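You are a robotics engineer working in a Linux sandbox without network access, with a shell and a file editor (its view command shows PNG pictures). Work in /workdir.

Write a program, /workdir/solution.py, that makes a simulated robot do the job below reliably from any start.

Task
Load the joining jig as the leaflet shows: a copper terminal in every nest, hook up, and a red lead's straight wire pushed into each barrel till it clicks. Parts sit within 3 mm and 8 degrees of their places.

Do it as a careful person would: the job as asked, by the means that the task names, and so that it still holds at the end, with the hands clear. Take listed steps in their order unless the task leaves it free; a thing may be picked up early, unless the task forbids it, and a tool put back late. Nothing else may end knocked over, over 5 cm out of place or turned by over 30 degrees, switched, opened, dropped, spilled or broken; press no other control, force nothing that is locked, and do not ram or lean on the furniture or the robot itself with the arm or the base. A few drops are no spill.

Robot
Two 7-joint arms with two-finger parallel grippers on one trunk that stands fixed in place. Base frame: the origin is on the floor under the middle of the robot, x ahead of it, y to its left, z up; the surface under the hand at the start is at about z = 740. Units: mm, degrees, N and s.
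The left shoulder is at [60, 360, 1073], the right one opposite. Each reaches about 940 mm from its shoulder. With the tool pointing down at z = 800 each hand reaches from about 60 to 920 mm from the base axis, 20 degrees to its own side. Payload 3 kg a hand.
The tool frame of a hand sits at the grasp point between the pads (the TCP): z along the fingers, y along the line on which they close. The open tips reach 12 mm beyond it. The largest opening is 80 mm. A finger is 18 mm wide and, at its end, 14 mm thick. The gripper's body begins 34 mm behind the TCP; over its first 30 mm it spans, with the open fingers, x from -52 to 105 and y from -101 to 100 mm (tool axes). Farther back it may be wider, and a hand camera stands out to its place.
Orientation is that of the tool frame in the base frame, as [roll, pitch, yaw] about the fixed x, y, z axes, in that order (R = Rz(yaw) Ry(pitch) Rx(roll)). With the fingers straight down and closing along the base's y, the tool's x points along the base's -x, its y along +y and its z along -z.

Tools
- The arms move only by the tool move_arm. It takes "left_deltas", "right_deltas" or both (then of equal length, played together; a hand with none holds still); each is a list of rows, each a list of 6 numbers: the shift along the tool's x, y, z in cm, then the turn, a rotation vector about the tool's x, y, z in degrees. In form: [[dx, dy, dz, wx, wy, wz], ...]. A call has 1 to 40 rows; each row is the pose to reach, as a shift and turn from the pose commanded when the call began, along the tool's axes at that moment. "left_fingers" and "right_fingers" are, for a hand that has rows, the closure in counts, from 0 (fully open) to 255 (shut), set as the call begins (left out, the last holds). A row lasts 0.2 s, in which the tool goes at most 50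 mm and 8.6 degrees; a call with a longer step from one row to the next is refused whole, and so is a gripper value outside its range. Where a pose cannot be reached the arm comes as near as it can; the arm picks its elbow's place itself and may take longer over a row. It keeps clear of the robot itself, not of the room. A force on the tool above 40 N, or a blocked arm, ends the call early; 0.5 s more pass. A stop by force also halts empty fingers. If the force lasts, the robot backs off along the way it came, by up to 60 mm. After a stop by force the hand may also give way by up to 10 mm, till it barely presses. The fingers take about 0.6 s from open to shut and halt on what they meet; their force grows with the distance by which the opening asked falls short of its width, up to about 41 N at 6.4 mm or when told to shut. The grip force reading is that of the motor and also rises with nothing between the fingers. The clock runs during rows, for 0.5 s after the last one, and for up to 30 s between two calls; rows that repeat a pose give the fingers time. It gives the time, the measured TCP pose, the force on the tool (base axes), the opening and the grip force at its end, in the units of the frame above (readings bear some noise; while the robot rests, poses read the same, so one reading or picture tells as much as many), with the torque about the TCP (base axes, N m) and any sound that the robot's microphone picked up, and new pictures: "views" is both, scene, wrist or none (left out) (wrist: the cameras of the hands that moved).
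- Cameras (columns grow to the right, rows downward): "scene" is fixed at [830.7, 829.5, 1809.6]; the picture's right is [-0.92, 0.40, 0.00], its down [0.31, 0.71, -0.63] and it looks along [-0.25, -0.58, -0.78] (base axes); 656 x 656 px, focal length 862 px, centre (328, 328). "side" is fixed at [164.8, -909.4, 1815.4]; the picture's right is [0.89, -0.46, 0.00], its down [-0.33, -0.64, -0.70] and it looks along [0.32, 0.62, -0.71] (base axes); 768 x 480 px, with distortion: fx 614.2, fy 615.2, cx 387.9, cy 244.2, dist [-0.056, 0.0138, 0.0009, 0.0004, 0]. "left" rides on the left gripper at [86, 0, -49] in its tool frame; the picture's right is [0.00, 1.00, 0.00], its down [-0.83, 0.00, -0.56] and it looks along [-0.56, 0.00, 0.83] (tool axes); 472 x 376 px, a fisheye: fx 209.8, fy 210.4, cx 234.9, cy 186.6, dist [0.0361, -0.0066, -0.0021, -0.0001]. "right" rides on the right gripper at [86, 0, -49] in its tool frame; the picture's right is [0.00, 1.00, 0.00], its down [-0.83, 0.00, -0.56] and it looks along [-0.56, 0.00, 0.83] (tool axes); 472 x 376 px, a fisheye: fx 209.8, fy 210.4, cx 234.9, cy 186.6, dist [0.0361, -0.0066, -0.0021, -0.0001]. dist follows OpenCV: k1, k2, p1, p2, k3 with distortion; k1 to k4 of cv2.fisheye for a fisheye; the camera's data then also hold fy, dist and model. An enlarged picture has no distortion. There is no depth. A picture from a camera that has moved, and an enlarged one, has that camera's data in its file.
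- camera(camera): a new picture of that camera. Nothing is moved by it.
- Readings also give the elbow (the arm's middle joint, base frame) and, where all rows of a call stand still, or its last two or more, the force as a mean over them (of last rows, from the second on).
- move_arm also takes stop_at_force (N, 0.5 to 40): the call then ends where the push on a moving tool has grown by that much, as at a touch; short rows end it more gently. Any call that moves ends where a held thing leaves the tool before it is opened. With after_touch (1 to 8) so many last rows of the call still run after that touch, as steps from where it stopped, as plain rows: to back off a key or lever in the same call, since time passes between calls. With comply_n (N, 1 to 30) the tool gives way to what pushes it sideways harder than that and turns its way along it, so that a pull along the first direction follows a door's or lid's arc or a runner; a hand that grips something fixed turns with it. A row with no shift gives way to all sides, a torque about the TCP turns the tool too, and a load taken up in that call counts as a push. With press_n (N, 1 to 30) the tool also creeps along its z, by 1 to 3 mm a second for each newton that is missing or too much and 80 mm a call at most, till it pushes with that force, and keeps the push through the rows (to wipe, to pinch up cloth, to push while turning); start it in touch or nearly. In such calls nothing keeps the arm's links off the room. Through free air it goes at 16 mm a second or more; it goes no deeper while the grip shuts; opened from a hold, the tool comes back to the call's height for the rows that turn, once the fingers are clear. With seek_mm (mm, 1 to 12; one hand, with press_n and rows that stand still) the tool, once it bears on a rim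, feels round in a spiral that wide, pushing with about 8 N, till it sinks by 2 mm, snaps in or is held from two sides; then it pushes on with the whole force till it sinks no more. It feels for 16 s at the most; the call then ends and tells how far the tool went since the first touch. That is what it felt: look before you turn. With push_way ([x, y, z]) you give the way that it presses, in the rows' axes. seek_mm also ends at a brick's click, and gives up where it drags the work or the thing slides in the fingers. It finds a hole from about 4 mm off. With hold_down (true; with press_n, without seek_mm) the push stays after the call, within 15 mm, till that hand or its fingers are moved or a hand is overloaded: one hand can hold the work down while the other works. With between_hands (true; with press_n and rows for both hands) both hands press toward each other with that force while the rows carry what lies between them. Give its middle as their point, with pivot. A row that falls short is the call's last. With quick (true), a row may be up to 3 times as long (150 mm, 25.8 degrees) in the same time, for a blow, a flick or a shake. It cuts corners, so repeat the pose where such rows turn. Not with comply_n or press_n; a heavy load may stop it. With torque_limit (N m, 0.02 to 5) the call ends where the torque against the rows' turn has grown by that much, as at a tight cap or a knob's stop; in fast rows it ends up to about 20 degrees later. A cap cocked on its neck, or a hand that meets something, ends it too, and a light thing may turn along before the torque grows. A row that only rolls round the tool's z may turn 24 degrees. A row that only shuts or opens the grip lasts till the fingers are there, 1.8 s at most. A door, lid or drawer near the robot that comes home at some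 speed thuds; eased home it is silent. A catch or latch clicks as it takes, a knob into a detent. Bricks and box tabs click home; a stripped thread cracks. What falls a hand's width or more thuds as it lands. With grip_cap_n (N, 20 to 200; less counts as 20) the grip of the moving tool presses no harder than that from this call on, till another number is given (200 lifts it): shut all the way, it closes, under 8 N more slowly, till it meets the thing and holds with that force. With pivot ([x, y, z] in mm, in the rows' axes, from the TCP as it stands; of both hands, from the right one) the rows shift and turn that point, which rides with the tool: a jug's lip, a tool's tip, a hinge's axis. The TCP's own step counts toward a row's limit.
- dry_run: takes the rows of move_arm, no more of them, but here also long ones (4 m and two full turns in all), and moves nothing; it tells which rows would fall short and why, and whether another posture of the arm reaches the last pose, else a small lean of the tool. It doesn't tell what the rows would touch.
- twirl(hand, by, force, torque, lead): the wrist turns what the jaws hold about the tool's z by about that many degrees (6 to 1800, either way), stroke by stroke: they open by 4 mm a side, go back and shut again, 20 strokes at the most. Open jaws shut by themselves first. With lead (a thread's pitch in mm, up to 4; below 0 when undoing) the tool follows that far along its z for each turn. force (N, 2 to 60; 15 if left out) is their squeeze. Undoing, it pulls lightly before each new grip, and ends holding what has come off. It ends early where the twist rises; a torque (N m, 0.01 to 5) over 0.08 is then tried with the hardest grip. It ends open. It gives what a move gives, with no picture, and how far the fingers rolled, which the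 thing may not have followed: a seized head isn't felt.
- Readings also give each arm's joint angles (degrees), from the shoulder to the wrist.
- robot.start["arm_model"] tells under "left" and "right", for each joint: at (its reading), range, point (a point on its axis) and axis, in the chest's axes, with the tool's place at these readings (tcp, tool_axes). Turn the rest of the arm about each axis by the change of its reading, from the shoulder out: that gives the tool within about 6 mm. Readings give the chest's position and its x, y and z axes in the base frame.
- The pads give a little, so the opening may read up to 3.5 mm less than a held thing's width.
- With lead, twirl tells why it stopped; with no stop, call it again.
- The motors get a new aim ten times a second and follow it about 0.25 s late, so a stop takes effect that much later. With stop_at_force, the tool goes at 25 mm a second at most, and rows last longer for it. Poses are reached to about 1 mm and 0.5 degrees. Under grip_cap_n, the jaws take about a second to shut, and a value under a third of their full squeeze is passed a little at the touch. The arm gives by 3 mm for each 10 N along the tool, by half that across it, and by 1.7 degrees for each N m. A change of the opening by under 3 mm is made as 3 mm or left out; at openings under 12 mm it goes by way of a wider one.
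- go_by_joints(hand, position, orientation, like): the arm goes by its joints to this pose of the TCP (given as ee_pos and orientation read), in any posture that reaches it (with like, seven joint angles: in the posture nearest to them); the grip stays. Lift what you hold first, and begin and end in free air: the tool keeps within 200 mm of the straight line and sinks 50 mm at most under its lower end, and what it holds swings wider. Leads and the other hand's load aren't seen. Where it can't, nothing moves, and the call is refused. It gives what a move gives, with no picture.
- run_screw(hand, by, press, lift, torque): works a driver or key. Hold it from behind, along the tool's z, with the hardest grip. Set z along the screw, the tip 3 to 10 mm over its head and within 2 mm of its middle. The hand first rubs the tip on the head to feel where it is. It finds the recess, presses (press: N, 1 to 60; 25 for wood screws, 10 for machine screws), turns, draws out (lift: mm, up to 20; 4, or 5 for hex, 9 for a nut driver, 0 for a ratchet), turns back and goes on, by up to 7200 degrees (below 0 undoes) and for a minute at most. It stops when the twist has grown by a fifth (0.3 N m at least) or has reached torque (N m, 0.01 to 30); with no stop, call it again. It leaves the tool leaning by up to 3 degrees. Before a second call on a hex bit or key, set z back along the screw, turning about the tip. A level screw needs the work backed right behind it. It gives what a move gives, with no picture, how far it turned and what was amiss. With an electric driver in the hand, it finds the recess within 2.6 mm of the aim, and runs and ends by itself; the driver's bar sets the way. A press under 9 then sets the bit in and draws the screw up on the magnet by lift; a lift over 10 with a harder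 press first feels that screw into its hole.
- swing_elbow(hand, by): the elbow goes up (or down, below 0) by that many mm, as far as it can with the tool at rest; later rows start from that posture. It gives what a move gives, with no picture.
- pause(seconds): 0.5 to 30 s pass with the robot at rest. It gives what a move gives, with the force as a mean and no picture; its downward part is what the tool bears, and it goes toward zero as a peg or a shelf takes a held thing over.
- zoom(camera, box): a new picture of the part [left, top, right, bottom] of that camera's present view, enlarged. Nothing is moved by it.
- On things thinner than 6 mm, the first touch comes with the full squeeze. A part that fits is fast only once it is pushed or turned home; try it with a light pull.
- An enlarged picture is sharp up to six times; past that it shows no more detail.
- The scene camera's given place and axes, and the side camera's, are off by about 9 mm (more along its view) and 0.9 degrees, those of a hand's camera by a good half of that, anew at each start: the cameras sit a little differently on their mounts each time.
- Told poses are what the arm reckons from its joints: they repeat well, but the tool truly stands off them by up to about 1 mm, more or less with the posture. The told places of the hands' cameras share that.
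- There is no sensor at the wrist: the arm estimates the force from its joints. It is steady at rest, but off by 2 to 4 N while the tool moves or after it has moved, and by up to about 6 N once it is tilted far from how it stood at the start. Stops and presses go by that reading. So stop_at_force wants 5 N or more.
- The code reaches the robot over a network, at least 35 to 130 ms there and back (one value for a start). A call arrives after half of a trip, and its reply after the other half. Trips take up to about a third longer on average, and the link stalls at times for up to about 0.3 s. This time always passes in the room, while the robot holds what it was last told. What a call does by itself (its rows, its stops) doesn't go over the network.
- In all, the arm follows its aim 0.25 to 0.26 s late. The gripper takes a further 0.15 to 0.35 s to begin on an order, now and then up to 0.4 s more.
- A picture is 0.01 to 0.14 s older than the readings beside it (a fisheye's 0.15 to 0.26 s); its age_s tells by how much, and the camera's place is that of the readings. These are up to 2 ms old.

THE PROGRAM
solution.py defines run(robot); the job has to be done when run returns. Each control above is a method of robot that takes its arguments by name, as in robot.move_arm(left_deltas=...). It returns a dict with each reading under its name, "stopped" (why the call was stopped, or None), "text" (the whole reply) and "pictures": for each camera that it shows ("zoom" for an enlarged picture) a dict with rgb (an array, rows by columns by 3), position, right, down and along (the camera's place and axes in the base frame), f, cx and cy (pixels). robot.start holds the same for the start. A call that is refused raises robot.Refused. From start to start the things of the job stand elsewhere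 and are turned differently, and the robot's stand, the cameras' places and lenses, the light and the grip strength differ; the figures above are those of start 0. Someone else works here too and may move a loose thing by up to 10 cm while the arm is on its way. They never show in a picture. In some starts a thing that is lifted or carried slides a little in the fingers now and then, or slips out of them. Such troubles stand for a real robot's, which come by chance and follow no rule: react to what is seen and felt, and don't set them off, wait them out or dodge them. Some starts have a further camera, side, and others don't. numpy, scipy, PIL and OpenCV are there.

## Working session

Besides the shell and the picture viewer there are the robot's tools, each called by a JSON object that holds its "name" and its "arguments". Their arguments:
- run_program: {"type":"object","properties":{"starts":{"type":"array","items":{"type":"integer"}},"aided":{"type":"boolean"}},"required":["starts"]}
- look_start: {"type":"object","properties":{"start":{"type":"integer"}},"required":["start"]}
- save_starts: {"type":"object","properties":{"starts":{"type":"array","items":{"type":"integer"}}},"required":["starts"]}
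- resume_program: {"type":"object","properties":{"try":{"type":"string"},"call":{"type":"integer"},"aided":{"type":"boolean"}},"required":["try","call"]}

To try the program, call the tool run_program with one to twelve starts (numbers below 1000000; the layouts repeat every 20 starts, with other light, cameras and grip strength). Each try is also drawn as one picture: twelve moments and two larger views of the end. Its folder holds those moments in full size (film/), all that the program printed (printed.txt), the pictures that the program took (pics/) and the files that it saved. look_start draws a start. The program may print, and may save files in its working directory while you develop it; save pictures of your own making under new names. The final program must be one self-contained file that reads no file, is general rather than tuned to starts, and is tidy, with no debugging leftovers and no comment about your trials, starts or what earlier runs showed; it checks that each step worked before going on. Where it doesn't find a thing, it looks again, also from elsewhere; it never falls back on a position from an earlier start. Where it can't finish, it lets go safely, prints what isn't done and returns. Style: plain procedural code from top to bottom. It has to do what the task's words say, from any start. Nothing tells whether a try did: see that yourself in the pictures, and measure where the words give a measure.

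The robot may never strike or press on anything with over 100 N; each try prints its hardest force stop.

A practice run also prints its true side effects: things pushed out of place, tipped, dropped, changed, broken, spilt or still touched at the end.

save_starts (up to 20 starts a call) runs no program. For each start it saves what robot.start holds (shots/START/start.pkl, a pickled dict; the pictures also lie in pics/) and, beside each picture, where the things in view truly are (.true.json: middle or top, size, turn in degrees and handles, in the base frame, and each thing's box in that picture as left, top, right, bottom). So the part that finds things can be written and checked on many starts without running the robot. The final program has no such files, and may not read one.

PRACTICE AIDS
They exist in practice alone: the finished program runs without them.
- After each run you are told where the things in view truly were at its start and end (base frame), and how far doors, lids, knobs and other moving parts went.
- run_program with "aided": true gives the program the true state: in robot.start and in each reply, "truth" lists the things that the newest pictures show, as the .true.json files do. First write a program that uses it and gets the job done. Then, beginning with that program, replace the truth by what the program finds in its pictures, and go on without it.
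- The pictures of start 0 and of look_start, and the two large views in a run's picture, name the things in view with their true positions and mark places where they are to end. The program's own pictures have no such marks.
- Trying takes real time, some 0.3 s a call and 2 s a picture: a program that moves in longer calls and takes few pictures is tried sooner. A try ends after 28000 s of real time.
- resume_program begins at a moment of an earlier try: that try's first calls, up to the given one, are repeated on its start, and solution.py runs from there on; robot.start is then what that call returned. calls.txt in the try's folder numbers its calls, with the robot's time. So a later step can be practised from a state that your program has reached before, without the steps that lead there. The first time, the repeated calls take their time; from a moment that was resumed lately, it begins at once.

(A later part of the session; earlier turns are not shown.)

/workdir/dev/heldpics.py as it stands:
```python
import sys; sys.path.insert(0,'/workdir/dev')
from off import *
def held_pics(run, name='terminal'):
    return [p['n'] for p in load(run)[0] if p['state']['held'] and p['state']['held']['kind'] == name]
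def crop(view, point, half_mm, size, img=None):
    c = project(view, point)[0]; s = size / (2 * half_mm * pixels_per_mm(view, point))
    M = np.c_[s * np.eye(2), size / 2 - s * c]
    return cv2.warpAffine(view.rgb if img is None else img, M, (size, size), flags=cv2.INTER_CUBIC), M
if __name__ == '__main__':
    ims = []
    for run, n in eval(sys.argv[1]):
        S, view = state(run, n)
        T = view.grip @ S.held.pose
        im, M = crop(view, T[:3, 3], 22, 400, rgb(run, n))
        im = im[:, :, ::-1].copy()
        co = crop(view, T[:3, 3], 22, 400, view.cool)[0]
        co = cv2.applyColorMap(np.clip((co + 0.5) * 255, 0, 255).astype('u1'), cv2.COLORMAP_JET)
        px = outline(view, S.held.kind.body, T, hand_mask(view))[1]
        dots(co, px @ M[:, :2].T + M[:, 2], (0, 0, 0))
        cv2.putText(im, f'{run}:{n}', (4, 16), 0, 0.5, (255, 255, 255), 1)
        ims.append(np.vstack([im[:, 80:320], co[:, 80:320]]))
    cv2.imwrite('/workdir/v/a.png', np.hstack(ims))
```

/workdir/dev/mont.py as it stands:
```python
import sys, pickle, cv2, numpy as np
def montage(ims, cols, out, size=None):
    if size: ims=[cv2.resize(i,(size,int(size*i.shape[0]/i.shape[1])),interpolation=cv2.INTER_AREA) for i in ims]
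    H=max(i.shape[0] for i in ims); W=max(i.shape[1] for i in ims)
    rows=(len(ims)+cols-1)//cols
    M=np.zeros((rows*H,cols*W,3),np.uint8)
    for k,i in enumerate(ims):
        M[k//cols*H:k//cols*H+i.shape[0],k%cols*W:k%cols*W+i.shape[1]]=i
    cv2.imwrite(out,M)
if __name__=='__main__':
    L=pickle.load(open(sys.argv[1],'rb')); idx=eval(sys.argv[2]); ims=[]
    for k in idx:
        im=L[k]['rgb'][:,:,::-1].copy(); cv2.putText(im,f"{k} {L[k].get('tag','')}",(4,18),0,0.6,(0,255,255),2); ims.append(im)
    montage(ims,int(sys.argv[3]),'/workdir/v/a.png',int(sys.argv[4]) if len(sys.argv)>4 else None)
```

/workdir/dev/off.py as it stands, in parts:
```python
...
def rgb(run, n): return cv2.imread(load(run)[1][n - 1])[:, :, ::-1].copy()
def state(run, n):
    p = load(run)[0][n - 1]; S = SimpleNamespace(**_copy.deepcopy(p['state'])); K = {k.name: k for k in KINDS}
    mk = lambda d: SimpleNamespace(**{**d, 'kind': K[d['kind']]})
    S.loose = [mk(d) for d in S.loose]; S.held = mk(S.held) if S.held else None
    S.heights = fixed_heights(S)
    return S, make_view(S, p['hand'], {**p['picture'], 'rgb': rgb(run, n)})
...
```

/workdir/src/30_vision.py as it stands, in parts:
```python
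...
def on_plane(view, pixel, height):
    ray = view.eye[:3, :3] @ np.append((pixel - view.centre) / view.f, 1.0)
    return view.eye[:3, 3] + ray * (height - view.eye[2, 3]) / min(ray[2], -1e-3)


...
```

View /workdir/v/a.png

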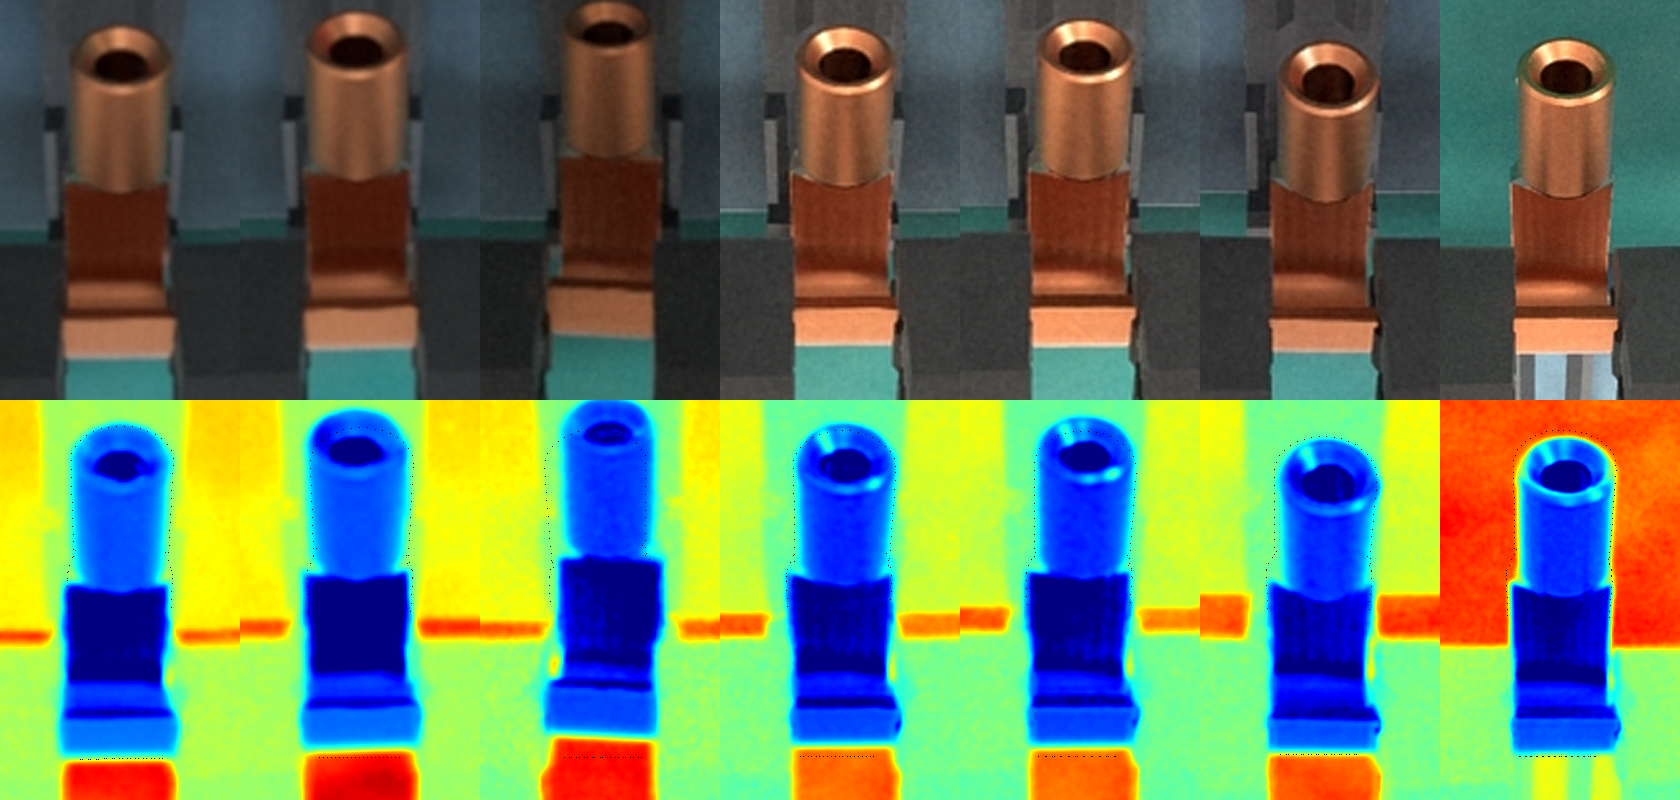

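```bash
cd /workdir && awk '/picture 45$/,/picture 47$/' runs/013_start20/log.txt | cut -c1-190; echo; awk '/picture 59$/,/picture 61$/' runs/013_start20/log.txt | cut -c1-190; echo; echo ==== 21; awk '/picture 67$/,/PLAN terminal 8/' runs/013_start21/log.txt | grep -v '^  #.* t=' | cut -c1-190 | head -70
```

```text
  #110 picture 45
held terminal [ 0.6  -0.26 -0.74  0.03  5.03 -0.59] 0.88
local_jig 1 [ 0.04 -0.6   0.38 -0.01  0.03  0.01] 0.92
  #111 t=141 l n=2 to [611.2 100.1 779.1   0.3  -5.    0.6] err [ 0.2  0.5  0.7  0.1  0.2 -0.2] F [-0.9, 0.5, -1.5] w 11.5 35.7 J [ 28  36  -3 116  -2  24  28]  
  #112 t=142 l n=4 to [611.2 100.1 771.4   0.3  -5.    0.6] err [ 0.8  0.1  2.   0.1  0.3 -0.3] F [-0.8, -0.2, 2.2] w 11.5 34.7 J [ 28  37  -2 115  -2  24  28] {'stop_at_force': 9} 
  #113 t=143 l n=1 to [611.2 100.1 771.4   0.3  -5.    0.6] err [-0.1  0.2 -0.2  0.   0.1  0.2] F [-1.1, -0.5, -1.6] w 21.4 0.0 J [ 29  37  -3 115  -3  23  29] {'left_fingers': 188} 
  #114 t=145 l n=4 to [611.2 100.1 801.4   0.3  -5.    0.6] err [ 0.4  0.7 -0.1  0.   0.1  0.2] F [-0.6, 1.3, -0.2] w 21.4 0.0 J [ 29  33  -3 116  -3  26  29]  
  #115 picture 46
local_jig 1 [ 0.59 -0.31 -0.24  0.    0.07 -0.04] 0.92
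sits terminal 1 [-1.76 -0.41 -0.22 -0.86 -0.4   0.54] 0.7 0.88
TROUBLE terminal 1 the terminal does not sit right in station 2 (call 115)
  #116 t=146 l n=1 to [611.2 100.1 801.4   0.3  -5.    0.6] err [ 0.5  0.7 -0.1  0.   0.1  0.2] F [-0.5, 1.5, -0.2] w 30.6 0.2 J [ 29  33  -3 116  -3  26  29] {'left_fingers': 158} 
  #117 t=147 l n=4 to [611.2 100.1 831.4   0.3  -5.    0.6] err [ 0.1  0.1 -0.2  0.   0.1  0.2] F [-1.4, -0.6, -1.0] w 30.6 0.0 J [ 29  30  -3 117  -3  29  29]  
  #118 t=148 l n=4 to [568.5 143.8 847.1 -20.    0.    0. ] err [-0.   0.4 -0.1 -0.1 -0.1  0.1] F [-0.6, -0.2, -2.6] w 80.0 0.0 J [ 20  21   3 127  -2  32   4] {'left_fingers': 0} 
  #119 picture 47

  #164 picture 59
held terminal [ 0.02 -0.54 -0.21  0.08 -2.53 -0.95] 0.94
held tight terminal [-0.05 -0.64  0.    0.02 -0.02 -0.1 ] 0.93
local_jig 5 [-0.42  0.39 -0.33  0.01  0.07 -0.02] 0.94
  #165 t=206 l n=3 to [613.  -58.4 778.2   0.3  -0.1  -0. ] err [-0.7 -0.7  0.5 -0.2 -0.  -0.3] F [-0.1, 0.0, 0.5] w 11.5 35.1 J [38 48 -2 91  2 41 36]  
  #166 t=208 l n=4 to [613.  -58.4 770.5   0.3  -0.1  -0. ] err [-0.2 -0.8  1.  -0.2 -0.  -0.3] F [-0.9, -0.2, 1.9] w 11.5 35.6 J [38 49 -2 90  2 40 36] {'stop_at_force': 9} 
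  #167 t=209 l n=1 to [613.  -58.4 770.5   0.3  -0.1  -0. ] err [-0.5 -0.7 -0.3 -0.2 -0.   0. ] F [-2.4, -0.8, 0.1] w 21.4 0.1 J [39 49 -2 90  2 40 36] {'left_fingers': 188} 
  #168 t=210 l n=4 to [613.  -58.4 800.5   0.3  -0.1  -0. ] err [-0.5 -0.5  0.4 -0.2 -0.   0. ] F [-2.9, -0.9, -0.3] w 21.4 0.0 J [39 46 -2 92  2 42 36]  
  #169 picture 60
local_jig 5 [-0.09 -0.37  0.28 -0.01  0.08 -0.02] 0.94
sits terminal 5 [-0.13 -0.12 -0.25 -0.38  5.77  2.62] 0.7 0.83
TROUBLE terminal 5 the terminal does not sit right in station 6 (call 169)
  #170 t=211 l n=1 to [613.  -58.4 800.5   0.3  -0.1  -0. ] err [-0.4 -0.5  0.4 -0.2 -0.   0. ] F [-3.1, -0.8, -0.4] w 30.6 0.1 J [39 46 -2 92  2 43 36] {'left_fingers': 158} 
  #171 t=213 l n=4 to [613.  -58.4 830.5   0.3  -0.1  -0. ] err [-0.6 -0.7  0.2 -0.2 -0.   0. ] F [-0.4, -1.5, -0.4] w 30.6 0.1 J [39 43 -2 92  2 45 36]  
  #172 t=214 l n=4 to [569.4 -16.2 847.1 -20.    0.    0. ] err [ 0.  -0.8  0.5 -0.1 -0.   0. ] F [-0.2, -1.7, -0.3] w 80.0 0.1 J [ 35  32   2 108  -2  40  18] {'left_fingers': 0} 
  #173 picture 61

==== 21
  #208 picture 67
sight_part terminal [ 2.23 -0.79  0.07  0.25 -0.19 -0.05] roll -0.0 1.0 0.91
TROUBLE terminal 7 the part slipped out of the fingers (call 212)
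  #216 picture 68
local_jig 5 [-0.05  0.12 -0.09 -0.08 -0.07  0.  ] 0.98
sits terminal 5 [ 0.35 -0.08 -0.06 -0.44 -1.65 -0.64] 0.85 0.91
  #218 picture 69
local_jig 6 [-0.34  0.8  -0.28  0.07  0.01 -0.06] 0.97
sits terminal 6 [ 0.42  0.16 -0.01 -0.17 -1.44 -0.95] 0.89 0.91
  #220 picture 70
  #222 picture 71
  #224 picture 72
recognise terminal [566.3 -24.  745.7  10.3  -2.4 -90.6] 0.56 0.88
surveyed 10 loose, lost 0
PLAN terminal 7 left [900. 167. 745.  51.  -0.   0.] relay {'point': (-12, 0, 0), 'turn': 145, 'pitch': 36, 'roll': 0, 'opening': 39.863418047292974}
  #229 picture 73
sight_part terminal [ 3.42  0.91 -0.01  0.33 -0.04 -0.12] roll -0.1 0.97 0.61
  #233 picture 74
  #235 picture 75
  #237 picture 76
recognise terminal [901.3 170.7 744.3  51.2   0.2  -0. ] 0.77 0.66
surveyed 10 loose, lost 0
PLAN terminal 7 left [901. 171. 744.  51.   0.  -0.] relay {'point': (-12, 0, 0), 'turn': 145, 'pitch': 36, 'roll': 0, 'opening': 39.863418047292974}
  #242 picture 77
sight_part terminal [-0.2  -0.76 -0.02  0.63 -0.07 -0.15] roll -0.2 0.97 0.63
  #248 picture 78
  #250 picture 79
  #252 picture 80
recognise terminal [901.3 170.4 744.9  51.3   0.1  -0.2] 0.78 0.67
surveyed 10 loose, lost 0
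PLAN terminal 7 left [901. 170. 745.  51.   0.  -0.] relay {'point': (-12, 0, 0), 'turn': 145, 'pitch': 36, 'roll': 0, 'opening': 39.863418047292974}
  #257 picture 81
sight_part terminal [-0.03 -0.66 -0.01  0.54 -0.05 -0.12] roll -0.3 0.97 0.63
  #261 picture 82
  #263 picture 83
  #265 picture 84
recognise terminal [901.7 170.4 744.6  51.1   0.2  -0.1] 0.78 0.67
surveyed 10 loose, lost 0
PLAN terminal 7 left [902. 170. 745.  51.   0.  -0.] relay {'point': (-12, 0, 0), 'turn': 145, 'pitch': 36, 'roll': 0, 'opening': 39.863418047292974}
  #272 picture 85
sight_part terminal [-0.74 -0.01 -0.01  0.83 -0.03 -0.1 ] roll -0.2 0.93 0.63
  #276 picture 86
  #278 picture 87
  #280 picture 88
recognise terminal [901.4 170.2 744.   51.5   0.2  -0.3] 0.83 0.99
surveyed 10 loose, lost 0
PLAN terminal 7 left [901. 170. 744.  51.   0.  -0.] relay {'point': (-12, 0, 0), 'turn': 145, 'pitch': 36, 'roll': 0, 'opening': 39.863418047292974}
  #287 picture 89
sight_part terminal [ 1.02 -0.1  -0.01  0.47 -0.04 -0.11] roll -0.4 0.95 0.63
  #293 picture 90
  #295 picture 91
  #297 picture 92
recognise terminal [901.6 170.1 744.3  51.6   0.2  -0.4] 0.85 0.98
surveyed 10 loose, lost 0
PLAN terminal 7 left [902. 170. 744.  52.   0.  -0.] relay {'point': (-12, 0, 0), 'turn': 145, 'pitch': 36, 'roll': 0, 'opening': 39.863418047292974}
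  #303 picture 93
sight_part terminal [-0.03 -0.09 -0.03  0.28 -0.08 -0.14] roll -0.6 0.97 0.62
  #307 picture 94
  #309 picture 95
  #311 picture 96
recognise terminal [901.3 170.7 744.3  51.2   0.4  -0.5] 0.75 0.66
surveyed 10 loose, lost 0
PLAN terminal 7 left [901. 171. 744.  51.   0.  -0.] relay {'point': (-12, 0, 0), 'turn': 145, 'pitch': 36, 'roll': 0, 'opening': 39.863418047292974}
  #316 picture 97
sight_part terminal [-0.35 -0.53 -0.03  0.7  -0.08 -0.12] roll -0.6 0.97 0.63
  #320 picture 98
  #322 picture 99
  #324 picture 100
recognise terminal [901.5 170.7 744.7  51.2   0.1  -0.1] 0.78 0.67
surveyed 10 loose, lost 0
```

```bash
cd /workdir && awk '/PLAN lead 4/{f=1} f' runs/013_start21/log.txt | awk '/TROUBLE/{print; exit} {print}' | cut -c1-210 | tail -42
```

```text
PLAN lead 4 right [ 605. -370.  746.   27.   -0.    0.] direct {'point': (0, 0, 0), 'turn': 0, 'pitch': 0, 'roll': 0, 'opening': 24.5}
  #626 t=1096 r n=10 to [ 604.9 -370.   786.2   27.    -0.     0. ] err [-0.2  0.4  0.4  0.  -0.1  0. ] F [1.5, 0.2, 1.2] w 23.9 0.1 J [ -4  29   2 127  -3  24 -26] {'right_fingers': 177} 
  #627 picture 183
sight_part lead [ 0.16 -0.03  0.09 -0.78 -0.19 -2.93] roll -2.9 0.96 0.95
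  #628 t=1097 r n=2 to [ 605.1 -369.9  773.3   26.2   -0.     0. ] err [-0.1  0.4  0.3  0.3 -0.1  0. ] F [1.3, -0.9, 0.1] w 23.9 0.1 J [ -3  31   2 127  -3  23 -26]  
  #629 t=1098 r n=4 to [ 605.1 -369.9  756.3   26.2   -0.     0. ] err [ 0.1  0.2  0.2  0.3 -0.1  0. ] F [2.6, -0.7, 0.7] w 23.9 0.1 J [ -3  33   2 126  -3  21 -26] {'stop_at_force': 9} 
  #630 t=1099 r n=1 to [ 605.1 -369.9  756.3   26.2   -0.     0. ] err [ 0.2  0.2  0.1 -0.2 -0.1  0. ] F [2.2, -0.8, 0.8] w 12.0 22.1 J [ -3  33   2 126  -3  21 -25] {'right_fingers': 255} 
  #631 t=1103 r n=14 to [644.1 -19.8 783.3  -0.1   0.2   0. ] err [ 0.   0.2 -0.2 -0.1 -0.  -0. ] F [1.5, -1.9, -0.3] w 12.0 22.2 J [32 45 -2 96  3 39 29]  
  #632 picture 184
held lead [-1.89  0.19  0.05 -0.03 -0.44 -0.19] 0.83
held tight lead [-2.03  0.23 -0.    0.    0.01 -0.02] 0.84
local_jig 4 [ 0.03 -1.06 -0.42 -0.4  -0.06  0.02] 0.92
  #633 t=1104 r n=3 to [646.1 -20.9 772.9  -0.5   0.2   0. ] err [-0.5  0.  -0.2  0.3  0.1 -0. ] F [2.8, 0.9, 0.2] w 12.0 22.3 J [32 47 -2 95  3 39 29]  
  #634 t=1106 r n=4 to [646.1 -20.9 765.2  -0.5   0.2   0. ] err [ 0.6  0.8  3.8  0.3 -0.3  0.1] F [-0.2, -0.3, 5.9] w 12.0 22.4 J [32 47 -2 95  3 38 29] {'stop_at_force': 9} 
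RETRY lead 4
  #635 t=1107 r n=4 to [646.1 -20.1 783.3  -0.1   0.2   0. ] err [ 0.4 -0.  -0.6 -0.1 -0.  -0. ] F [0.9, 1.3, 0.5] w 12.0 22.0 J [32 46 -2 95  3 40 29]  
  #636 picture 185
held lead [-0.14  0.01 -0.22  0.03  1.12 -0.16] 0.87
held tight lead [ 0.12  0.01 -0.    0.01  0.02 -0.03] 0.85
local_jig 4 [-0.45 -0.18 -0.32  0.08 -0.02 -0.01] 0.93
  #637 t=1108 r n=3 to [645.5 -20.3 773.   -0.    0.2   0. ] err [ 0.3 -0.1  0.  -0.2  0.  -0. ] F [2.4, 0.0, -0.1] w 12.0 22.4 J [32 47 -2 95  3 39 29]  
  #638 t=1110 r n=4 to [645.5 -20.3 765.3  -0.    0.2   0. ] err [ 0.5  0.   3.5 -0.2  0.  -0. ] F [2.3, 0.1, 0.7] w 12.0 22.8 J [32 47 -2 95  3 38 29] {'stop_at_force': 9} STOP stopped in row 4 (right hand): t
RETRY lead 4
  #639 t=1111 r n=4 to [646.  -20.1 783.3  -0.1   0.2   0.1] err [ 0.2 -0.1 -0.1 -0.1 -0.  -0.1] F [1.9, 0.2, 0.6] w 12.0 21.5 J [32 46 -2 95  2 40 29]  
  #640 picture 186
held lead [-0.69  0.22 -1.25 -0.02  1.68 -0.09] 0.88
local_jig 4 [-0.48 -0.12 -0.38  0.07 -0.02 -0.  ] 0.92
  #641 t=1112 r n=2 to [645.9 -20.5 774.2  -0.   -1.5   0.1] err [ 0.4  0.5  0.  -0.2  0.2 -0.1] F [1.8, -0.5, 0.6] w 12.0 22.1 J [32 46 -3 96  2 37 29]  
  #642 t=1114 r n=4 to [645.9 -20.5 766.5  -0.   -1.5   0.1] err [ 0.8  0.8  3.5 -0.2  0.2 -0. ] F [0.3, -1.3, 6.5] w 12.0 21.5 J [32 47 -2 96  2 36 29] {'stop_at_force': 9} 
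RETRY lead 4
TROUBLE lead 4 the lead did not click into barrel 5 (call 642)
```

```bash
cd /workdir && python3 dev/off.py 13_21 "[184,185,186,73,72,76]" 3 560 2; cp v/a.png v/b.png; python3 dev/off.py 13_20 "[46,60,47]" 3 560 1; awk '/TROUBLE lead 4/{f=1} f' runs/013_start21/log.txt | grep -v '^  #' | head -20 | cut -c1-170
```

```text
TROUBLE lead 4 the lead did not click into barrel 5 (call 642)
held lead [ 0.41 -0.11 -0.6   0.1  -0.23 -0.1 ] 0.9
held tight lead [-0.31 -0.05 -0.    0.01 -0.   -0.  ] 0.89
sight_part lead [ 2.85  0.14  0.06 -0.48 -0.06 -3.94] roll -3.9 0.91 0.93
local_jig 3 [-0.9   0.81 -0.37 -0.   -0.   -0.04] 0.98
sits terminal 3 [ 0.63 -0.03 -0.09 -0.97 -1.31 -1.4 ] 0.84 0.89
sits lead 3 [-0.57  0.08  0.31 -1.32 -2.7   2.76] 0.96 0.9
local_jig 4 [-0.67  0.83 -0.14  0.08  0.04 -0.04] 0.99
sits terminal 4 [ 0.45  0.04 -0.01 -0.58 -1.82 -1.35] 0.87 0.91
local_jig 5 [-0.03 -0.64 -0.3  -0.02  0.02 -0.08] 0.98
sits terminal 5 [ 0.35 -0.13 -0.04 -0.63 -1.6  -0.86] 0.84 0.91
PLAN lead 4 right [ 633. -266.  746.  -13.   -0.    0.] direct {'point': (0, 0, 0), 'turn': 0, 'pitch': 0, 'roll': 0, 'opening': 24.5}
sight_part lead [-0.05  0.9   0.1   0.89 -0.21 -1.56] roll -1.6 0.97 0.95
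held lead [-0.66  0.15  0.59 -0.02  0.27 -0.21] 0.86
held tight lead [ 0.14  0.14  0.    0.    0.01 -0.03] 0.87
local_jig 4 [-0.53 -0.56 -0.23  0.04 -0.03  0.02] 0.92
push 1.5 -0.53 8.4 True
local_jig 4 [-0.6  -0.09 -0.32  0.04 -0.03  0.02] 0.97
sits lead 4 [-1.2  -0.09  0.37 -0.02  0.78 -3.39] 0.92 0.89
PLAN lead 5 right [ 514. -298.  746.   30.   -0.    0.] direct {'point': (0, 0, 0), 'turn': 0, 'pitch': 0, 'roll': 0, 'opening': 24.5}
```

View /workdir/v/b.png

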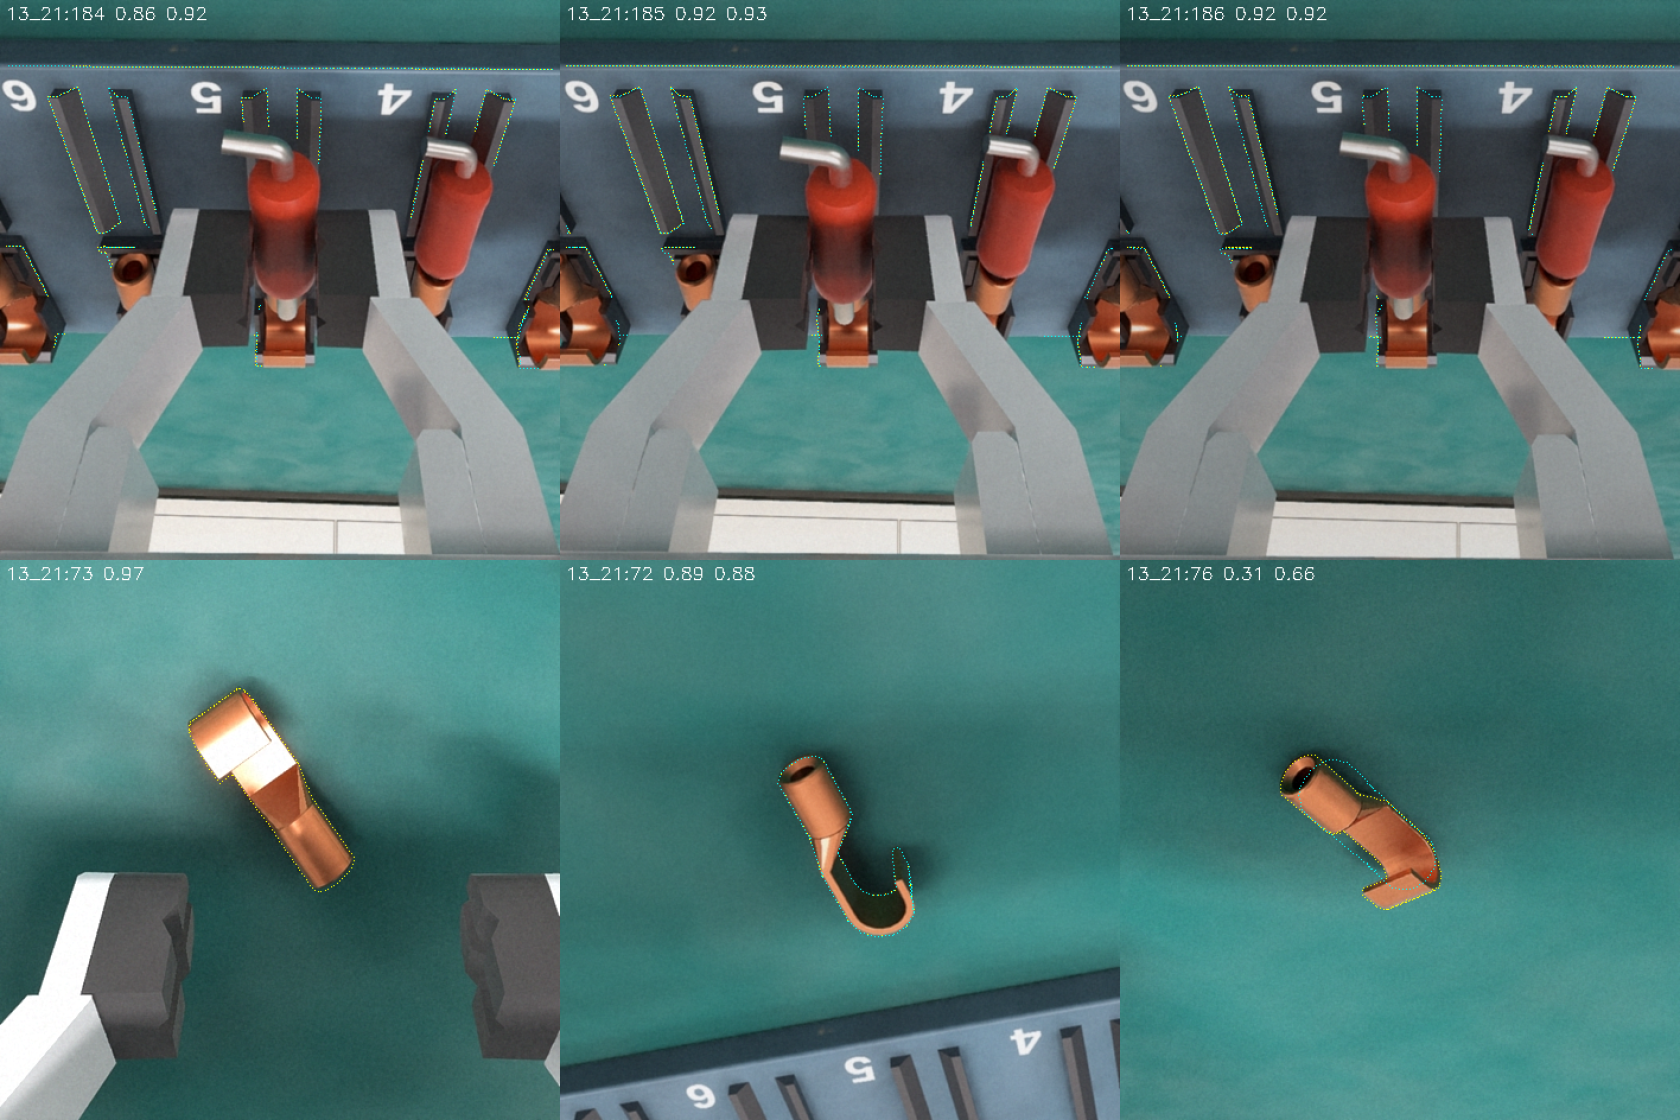

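View /workdir/v/a.png

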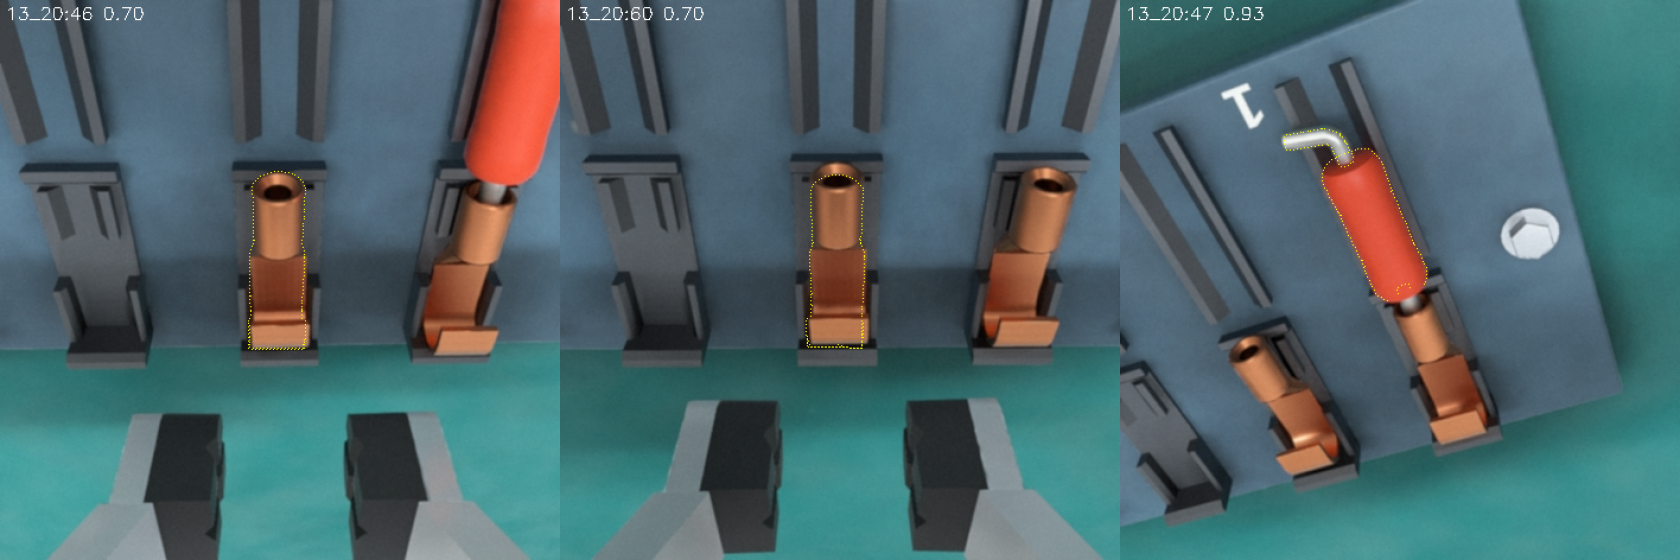

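```bash
cd /workdir && grep -E '^(PLAN terminal [78]|sight_part terminal|TROUBLE|unknown|gone)' runs/013_start21/log.txt | awk '/PLAN terminal 7/{f=1} f' | cut -c1-170 | uniq | awk 'NR>16' | head -70
```

```text
sight_part terminal [-0.35 -0.53 -0.03  0.7  -0.08 -0.12] roll -0.6 0.97 0.63
PLAN terminal 7 left [902. 171. 745.  51.   0.  -0.] relay {'point': (-12, 0, 0), 'turn': 145, 'pitch': 36, 'roll': 0, 'opening': 39.863418047292974}
sight_part terminal [-0.29 -0.48 -0.02  0.64 -0.07 -0.14] roll -0.2 0.97 0.64
PLAN terminal 7 left [901. 170. 744.  51.   0.  -0.] relay {'point': (-12, 0, 0), 'turn': 145, 'pitch': 36, 'roll': 0, 'opening': 39.863418047292974}
sight_part terminal [ 0.17 -0.35 -0.02  0.54 -0.07 -0.15] roll -0.5 0.97 0.64
PLAN terminal 7 left [902. 170. 745.  51.   0.  -1.] relay {'point': (-12, 0, 0), 'turn': 145, 'pitch': 36, 'roll': 0, 'opening': 39.863418047292974}
sight_part terminal [-0.36 -0.13 -0.03  0.58 -0.08 -0.14] roll -0.7 0.98 0.64
PLAN terminal 7 left [902. 170. 744.  51.   0.  -0.] relay {'point': (-12, 0, 0), 'turn': 145, 'pitch': 36, 'roll': 0, 'opening': 39.863418047292974}
sight_part terminal [ 0.04  0.08 -0.03  0.73 -0.07 -0.13] roll -0.5 0.98 0.63
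PLAN terminal 7 left [901. 171. 744.  51.   0.  -0.] relay {'point': (-12, 0, 0), 'turn': 145, 'pitch': 36, 'roll': 0, 'opening': 39.863418047292974}
sight_part terminal [-0.27 -0.78 -0.02  0.7  -0.06 -0.14] roll -0.2 0.97 0.62
PLAN terminal 7 left [901. 170. 744.  51.   0.  -0.] relay {'point': (-12, 0, 0), 'turn': 145, 'pitch': 36, 'roll': 0, 'opening': 39.863418047292974}
sight_part terminal [-0.11 -0.31 -0.02  0.51 -0.08 -0.15] roll -0.5 0.97 0.64
PLAN terminal 8 left [902. 171. 744.  51.   0.  -0.] relay {'point': (-12, 0, 0), 'turn': 145, 'pitch': 36, 'roll': 0, 'opening': 39.863418047292974}
sight_part terminal [-0.52 -0.17 -0.03  0.54 -0.08 -0.14] roll -0.4 0.97 0.64
PLAN terminal 8 left [902. 170. 744.  51.   0.  -0.] relay {'point': (-12, 0, 0), 'turn': 145, 'pitch': 36, 'roll': 0, 'opening': 39.863418047292974}
sight_part terminal [-0.13 -0.41 -0.02  0.66 -0.08 -0.16] roll -0.2 0.97 0.64
PLAN terminal 8 left [901. 170. 745.  51.   0.  -0.] relay {'point': (-12, 0, 0), 'turn': 145, 'pitch': 36, 'roll': 0, 'opening': 39.863418047292974}
sight_part terminal [ 0.11 -0.66 -0.01  0.51 -0.05 -0.1 ] roll -0.6 0.96 0.63
PLAN terminal 8 left [901. 171. 744.  51.   0.  -0.] relay {'point': (-12, 0, 0), 'turn': 145, 'pitch': 36, 'roll': 0, 'opening': 39.863418047292974}
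sight_part terminal [-0.34 -0.69 -0.02  0.37 -0.07 -0.14] roll -0.5 0.96 0.63
PLAN terminal 8 left [902. 170. 745.  51.   0.  -0.] relay {'point': (-12, 0, 0), 'turn': 145, 'pitch': 36, 'roll': 0, 'opening': 39.863418047292974}
sight_part terminal [-0.31 -0.22 -0.02  0.63 -0.07 -0.13] roll -0.4 0.99 0.65
PLAN terminal 8 left [901. 170. 744.  51.   0.  -0.] relay {'point': (-12, 0, 0), 'turn': 145, 'pitch': 36, 'roll': 0, 'opening': 39.863418047292974}
sight_part terminal [ 0.26 -0.65 -0.02  0.34 -0.07 -0.16] roll -0.3 0.96 0.62
PLAN terminal 8 left [901. 171. 745.  51.   0.  -0.] relay {'point': (-12, 0, 0), 'turn': 145, 'pitch': 36, 'roll': 0, 'opening': 39.863418047292974}
sight_part terminal [-0.02 -0.85 -0.02  0.72 -0.06 -0.1 ] roll -0.4 0.98 0.62
PLAN terminal 8 left [901. 170. 745.  51.   0.  -0.] relay {'point': (10.1, 0, 2), 'turn': 145, 'pitch': 36, 'roll': 0, 'opening': 39.863418047292974}
sight_part terminal [ 0.91 -0.99 -0.02  0.77 -0.09 -0.13] roll -0.3 0.99 0.9
PLAN terminal 8 left [902. 170. 744.  52.   0.  -0.] relay {'point': (-12, 0, 0), 'turn': 145, 'pitch': 36, 'roll': 0, 'opening': 39.863418047292974}
sight_part terminal [-0.55 -0.24 -0.02 -0.2  -0.07 -0.12] roll -0.4 0.98 0.64
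PLAN terminal 8 left [901. 170. 744.  51.   0.  -0.] relay {'point': (-12, 0, 0), 'turn': 145, 'pitch': 36, 'roll': 0, 'opening': 39.863418047292974}
sight_part terminal [ 0.21 -0.6  -0.03  0.63 -0.07 -0.13] roll -0.2 0.96 0.62
PLAN terminal 8 left [901. 171. 744.  51.   0.  -0.] relay {'point': (-12, 0, 0), 'turn': 145, 'pitch': 36, 'roll': 0, 'opening': 39.863418047292974}
sight_part terminal [-0.29 -0.21 -0.02  0.5  -0.06 -0.13] roll -0.4 0.96 0.62
PLAN terminal 8 left [902. 171. 743.  51.   0.  -0.] relay {'point': (-12, 0, 0), 'turn': 145, 'pitch': 36, 'roll': 0, 'opening': 39.863418047292974}
sight_part terminal [-0.51 -0.19 -0.01  0.72 -0.06 -0.17] roll -0.5 0.98 0.65
PLAN terminal 8 right [ 553. -200.  745.    0.   -0.   -0.] direct {'point': (9.6, 0, 4.5), 'turn': 0, 'pitch': 0, 'roll': 0, 'opening': 24.5}
sight_part terminal [ 0.16 -1.68  0.06  0.38 -0.19  0.01] roll -0.0 0.99 0.9
TROUBLE lead 4 the lead did not click into barrel 5 (call 642)
PLAN terminal 7 left [566. -24. 746.  10.  -2. -91.] relay {'point': (0, 0, 1), 'turn': -90, 'pitch': -22, 'roll': 0, 'opening': 52.8}
sight_part terminal [ 0.11  2.38 -0.18  2.23  0.08  0.06] roll -90.5 0.9 0.59
unknown [564.1 -24.5 745.9]
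```

```bash
cd /workdir && cat > /tmp/c.py <<'EOF'
import sys; sys.path.insert(0,'/workdir/dev')
from heldpics import *
ims=[]
for run,n,pt in [('13_37',71,(460,-128,746)),('13_21',72,(566,-24,746)),('13_21',73,(902,169,746)),('13_20',60,None),('13_38',47,None)]:
    S,view=state(run,n)
    if pt is None: pt=on_plane(view,np.array(view.size[::-1])/2,755)
    pt=np.array(pt,float)
    im=crop(view,pt,32,330,rgb(run,n))[0][:,:,::-1]
    co=crop(view,pt,32,330,view.cool)[0]
    print(run,n,np.percentile(view.cool,[1,10,50,90]).round(2))
    co=cv2.applyColorMap(np.clip((co+0.5)*255,0,255).astype('u1'),cv2.COLORMAP_JET)
    ims.append(np.vstack([im,co]))
bar=cv2.applyColorMap(np.tile(np.linspace(255,0,660)[:,None],(1,30)).astype('u1'),cv2.COLORMAP_JET)
cv2.imwrite('v/a.png',np.hstack(ims+[bar]))
EOF
python3 /tmp/c.py
```

```text
13_37 71 [-0.23  0.22  0.29  0.35]
13_21 72 [-0.28  0.11  0.3   0.35]
13_21 73 [-0.33 -0.    0.26  0.33]
13_20 60 [-0.41  0.02  0.15  0.37]
13_38 47 [-0.46 -0.01  0.29  0.34]
```

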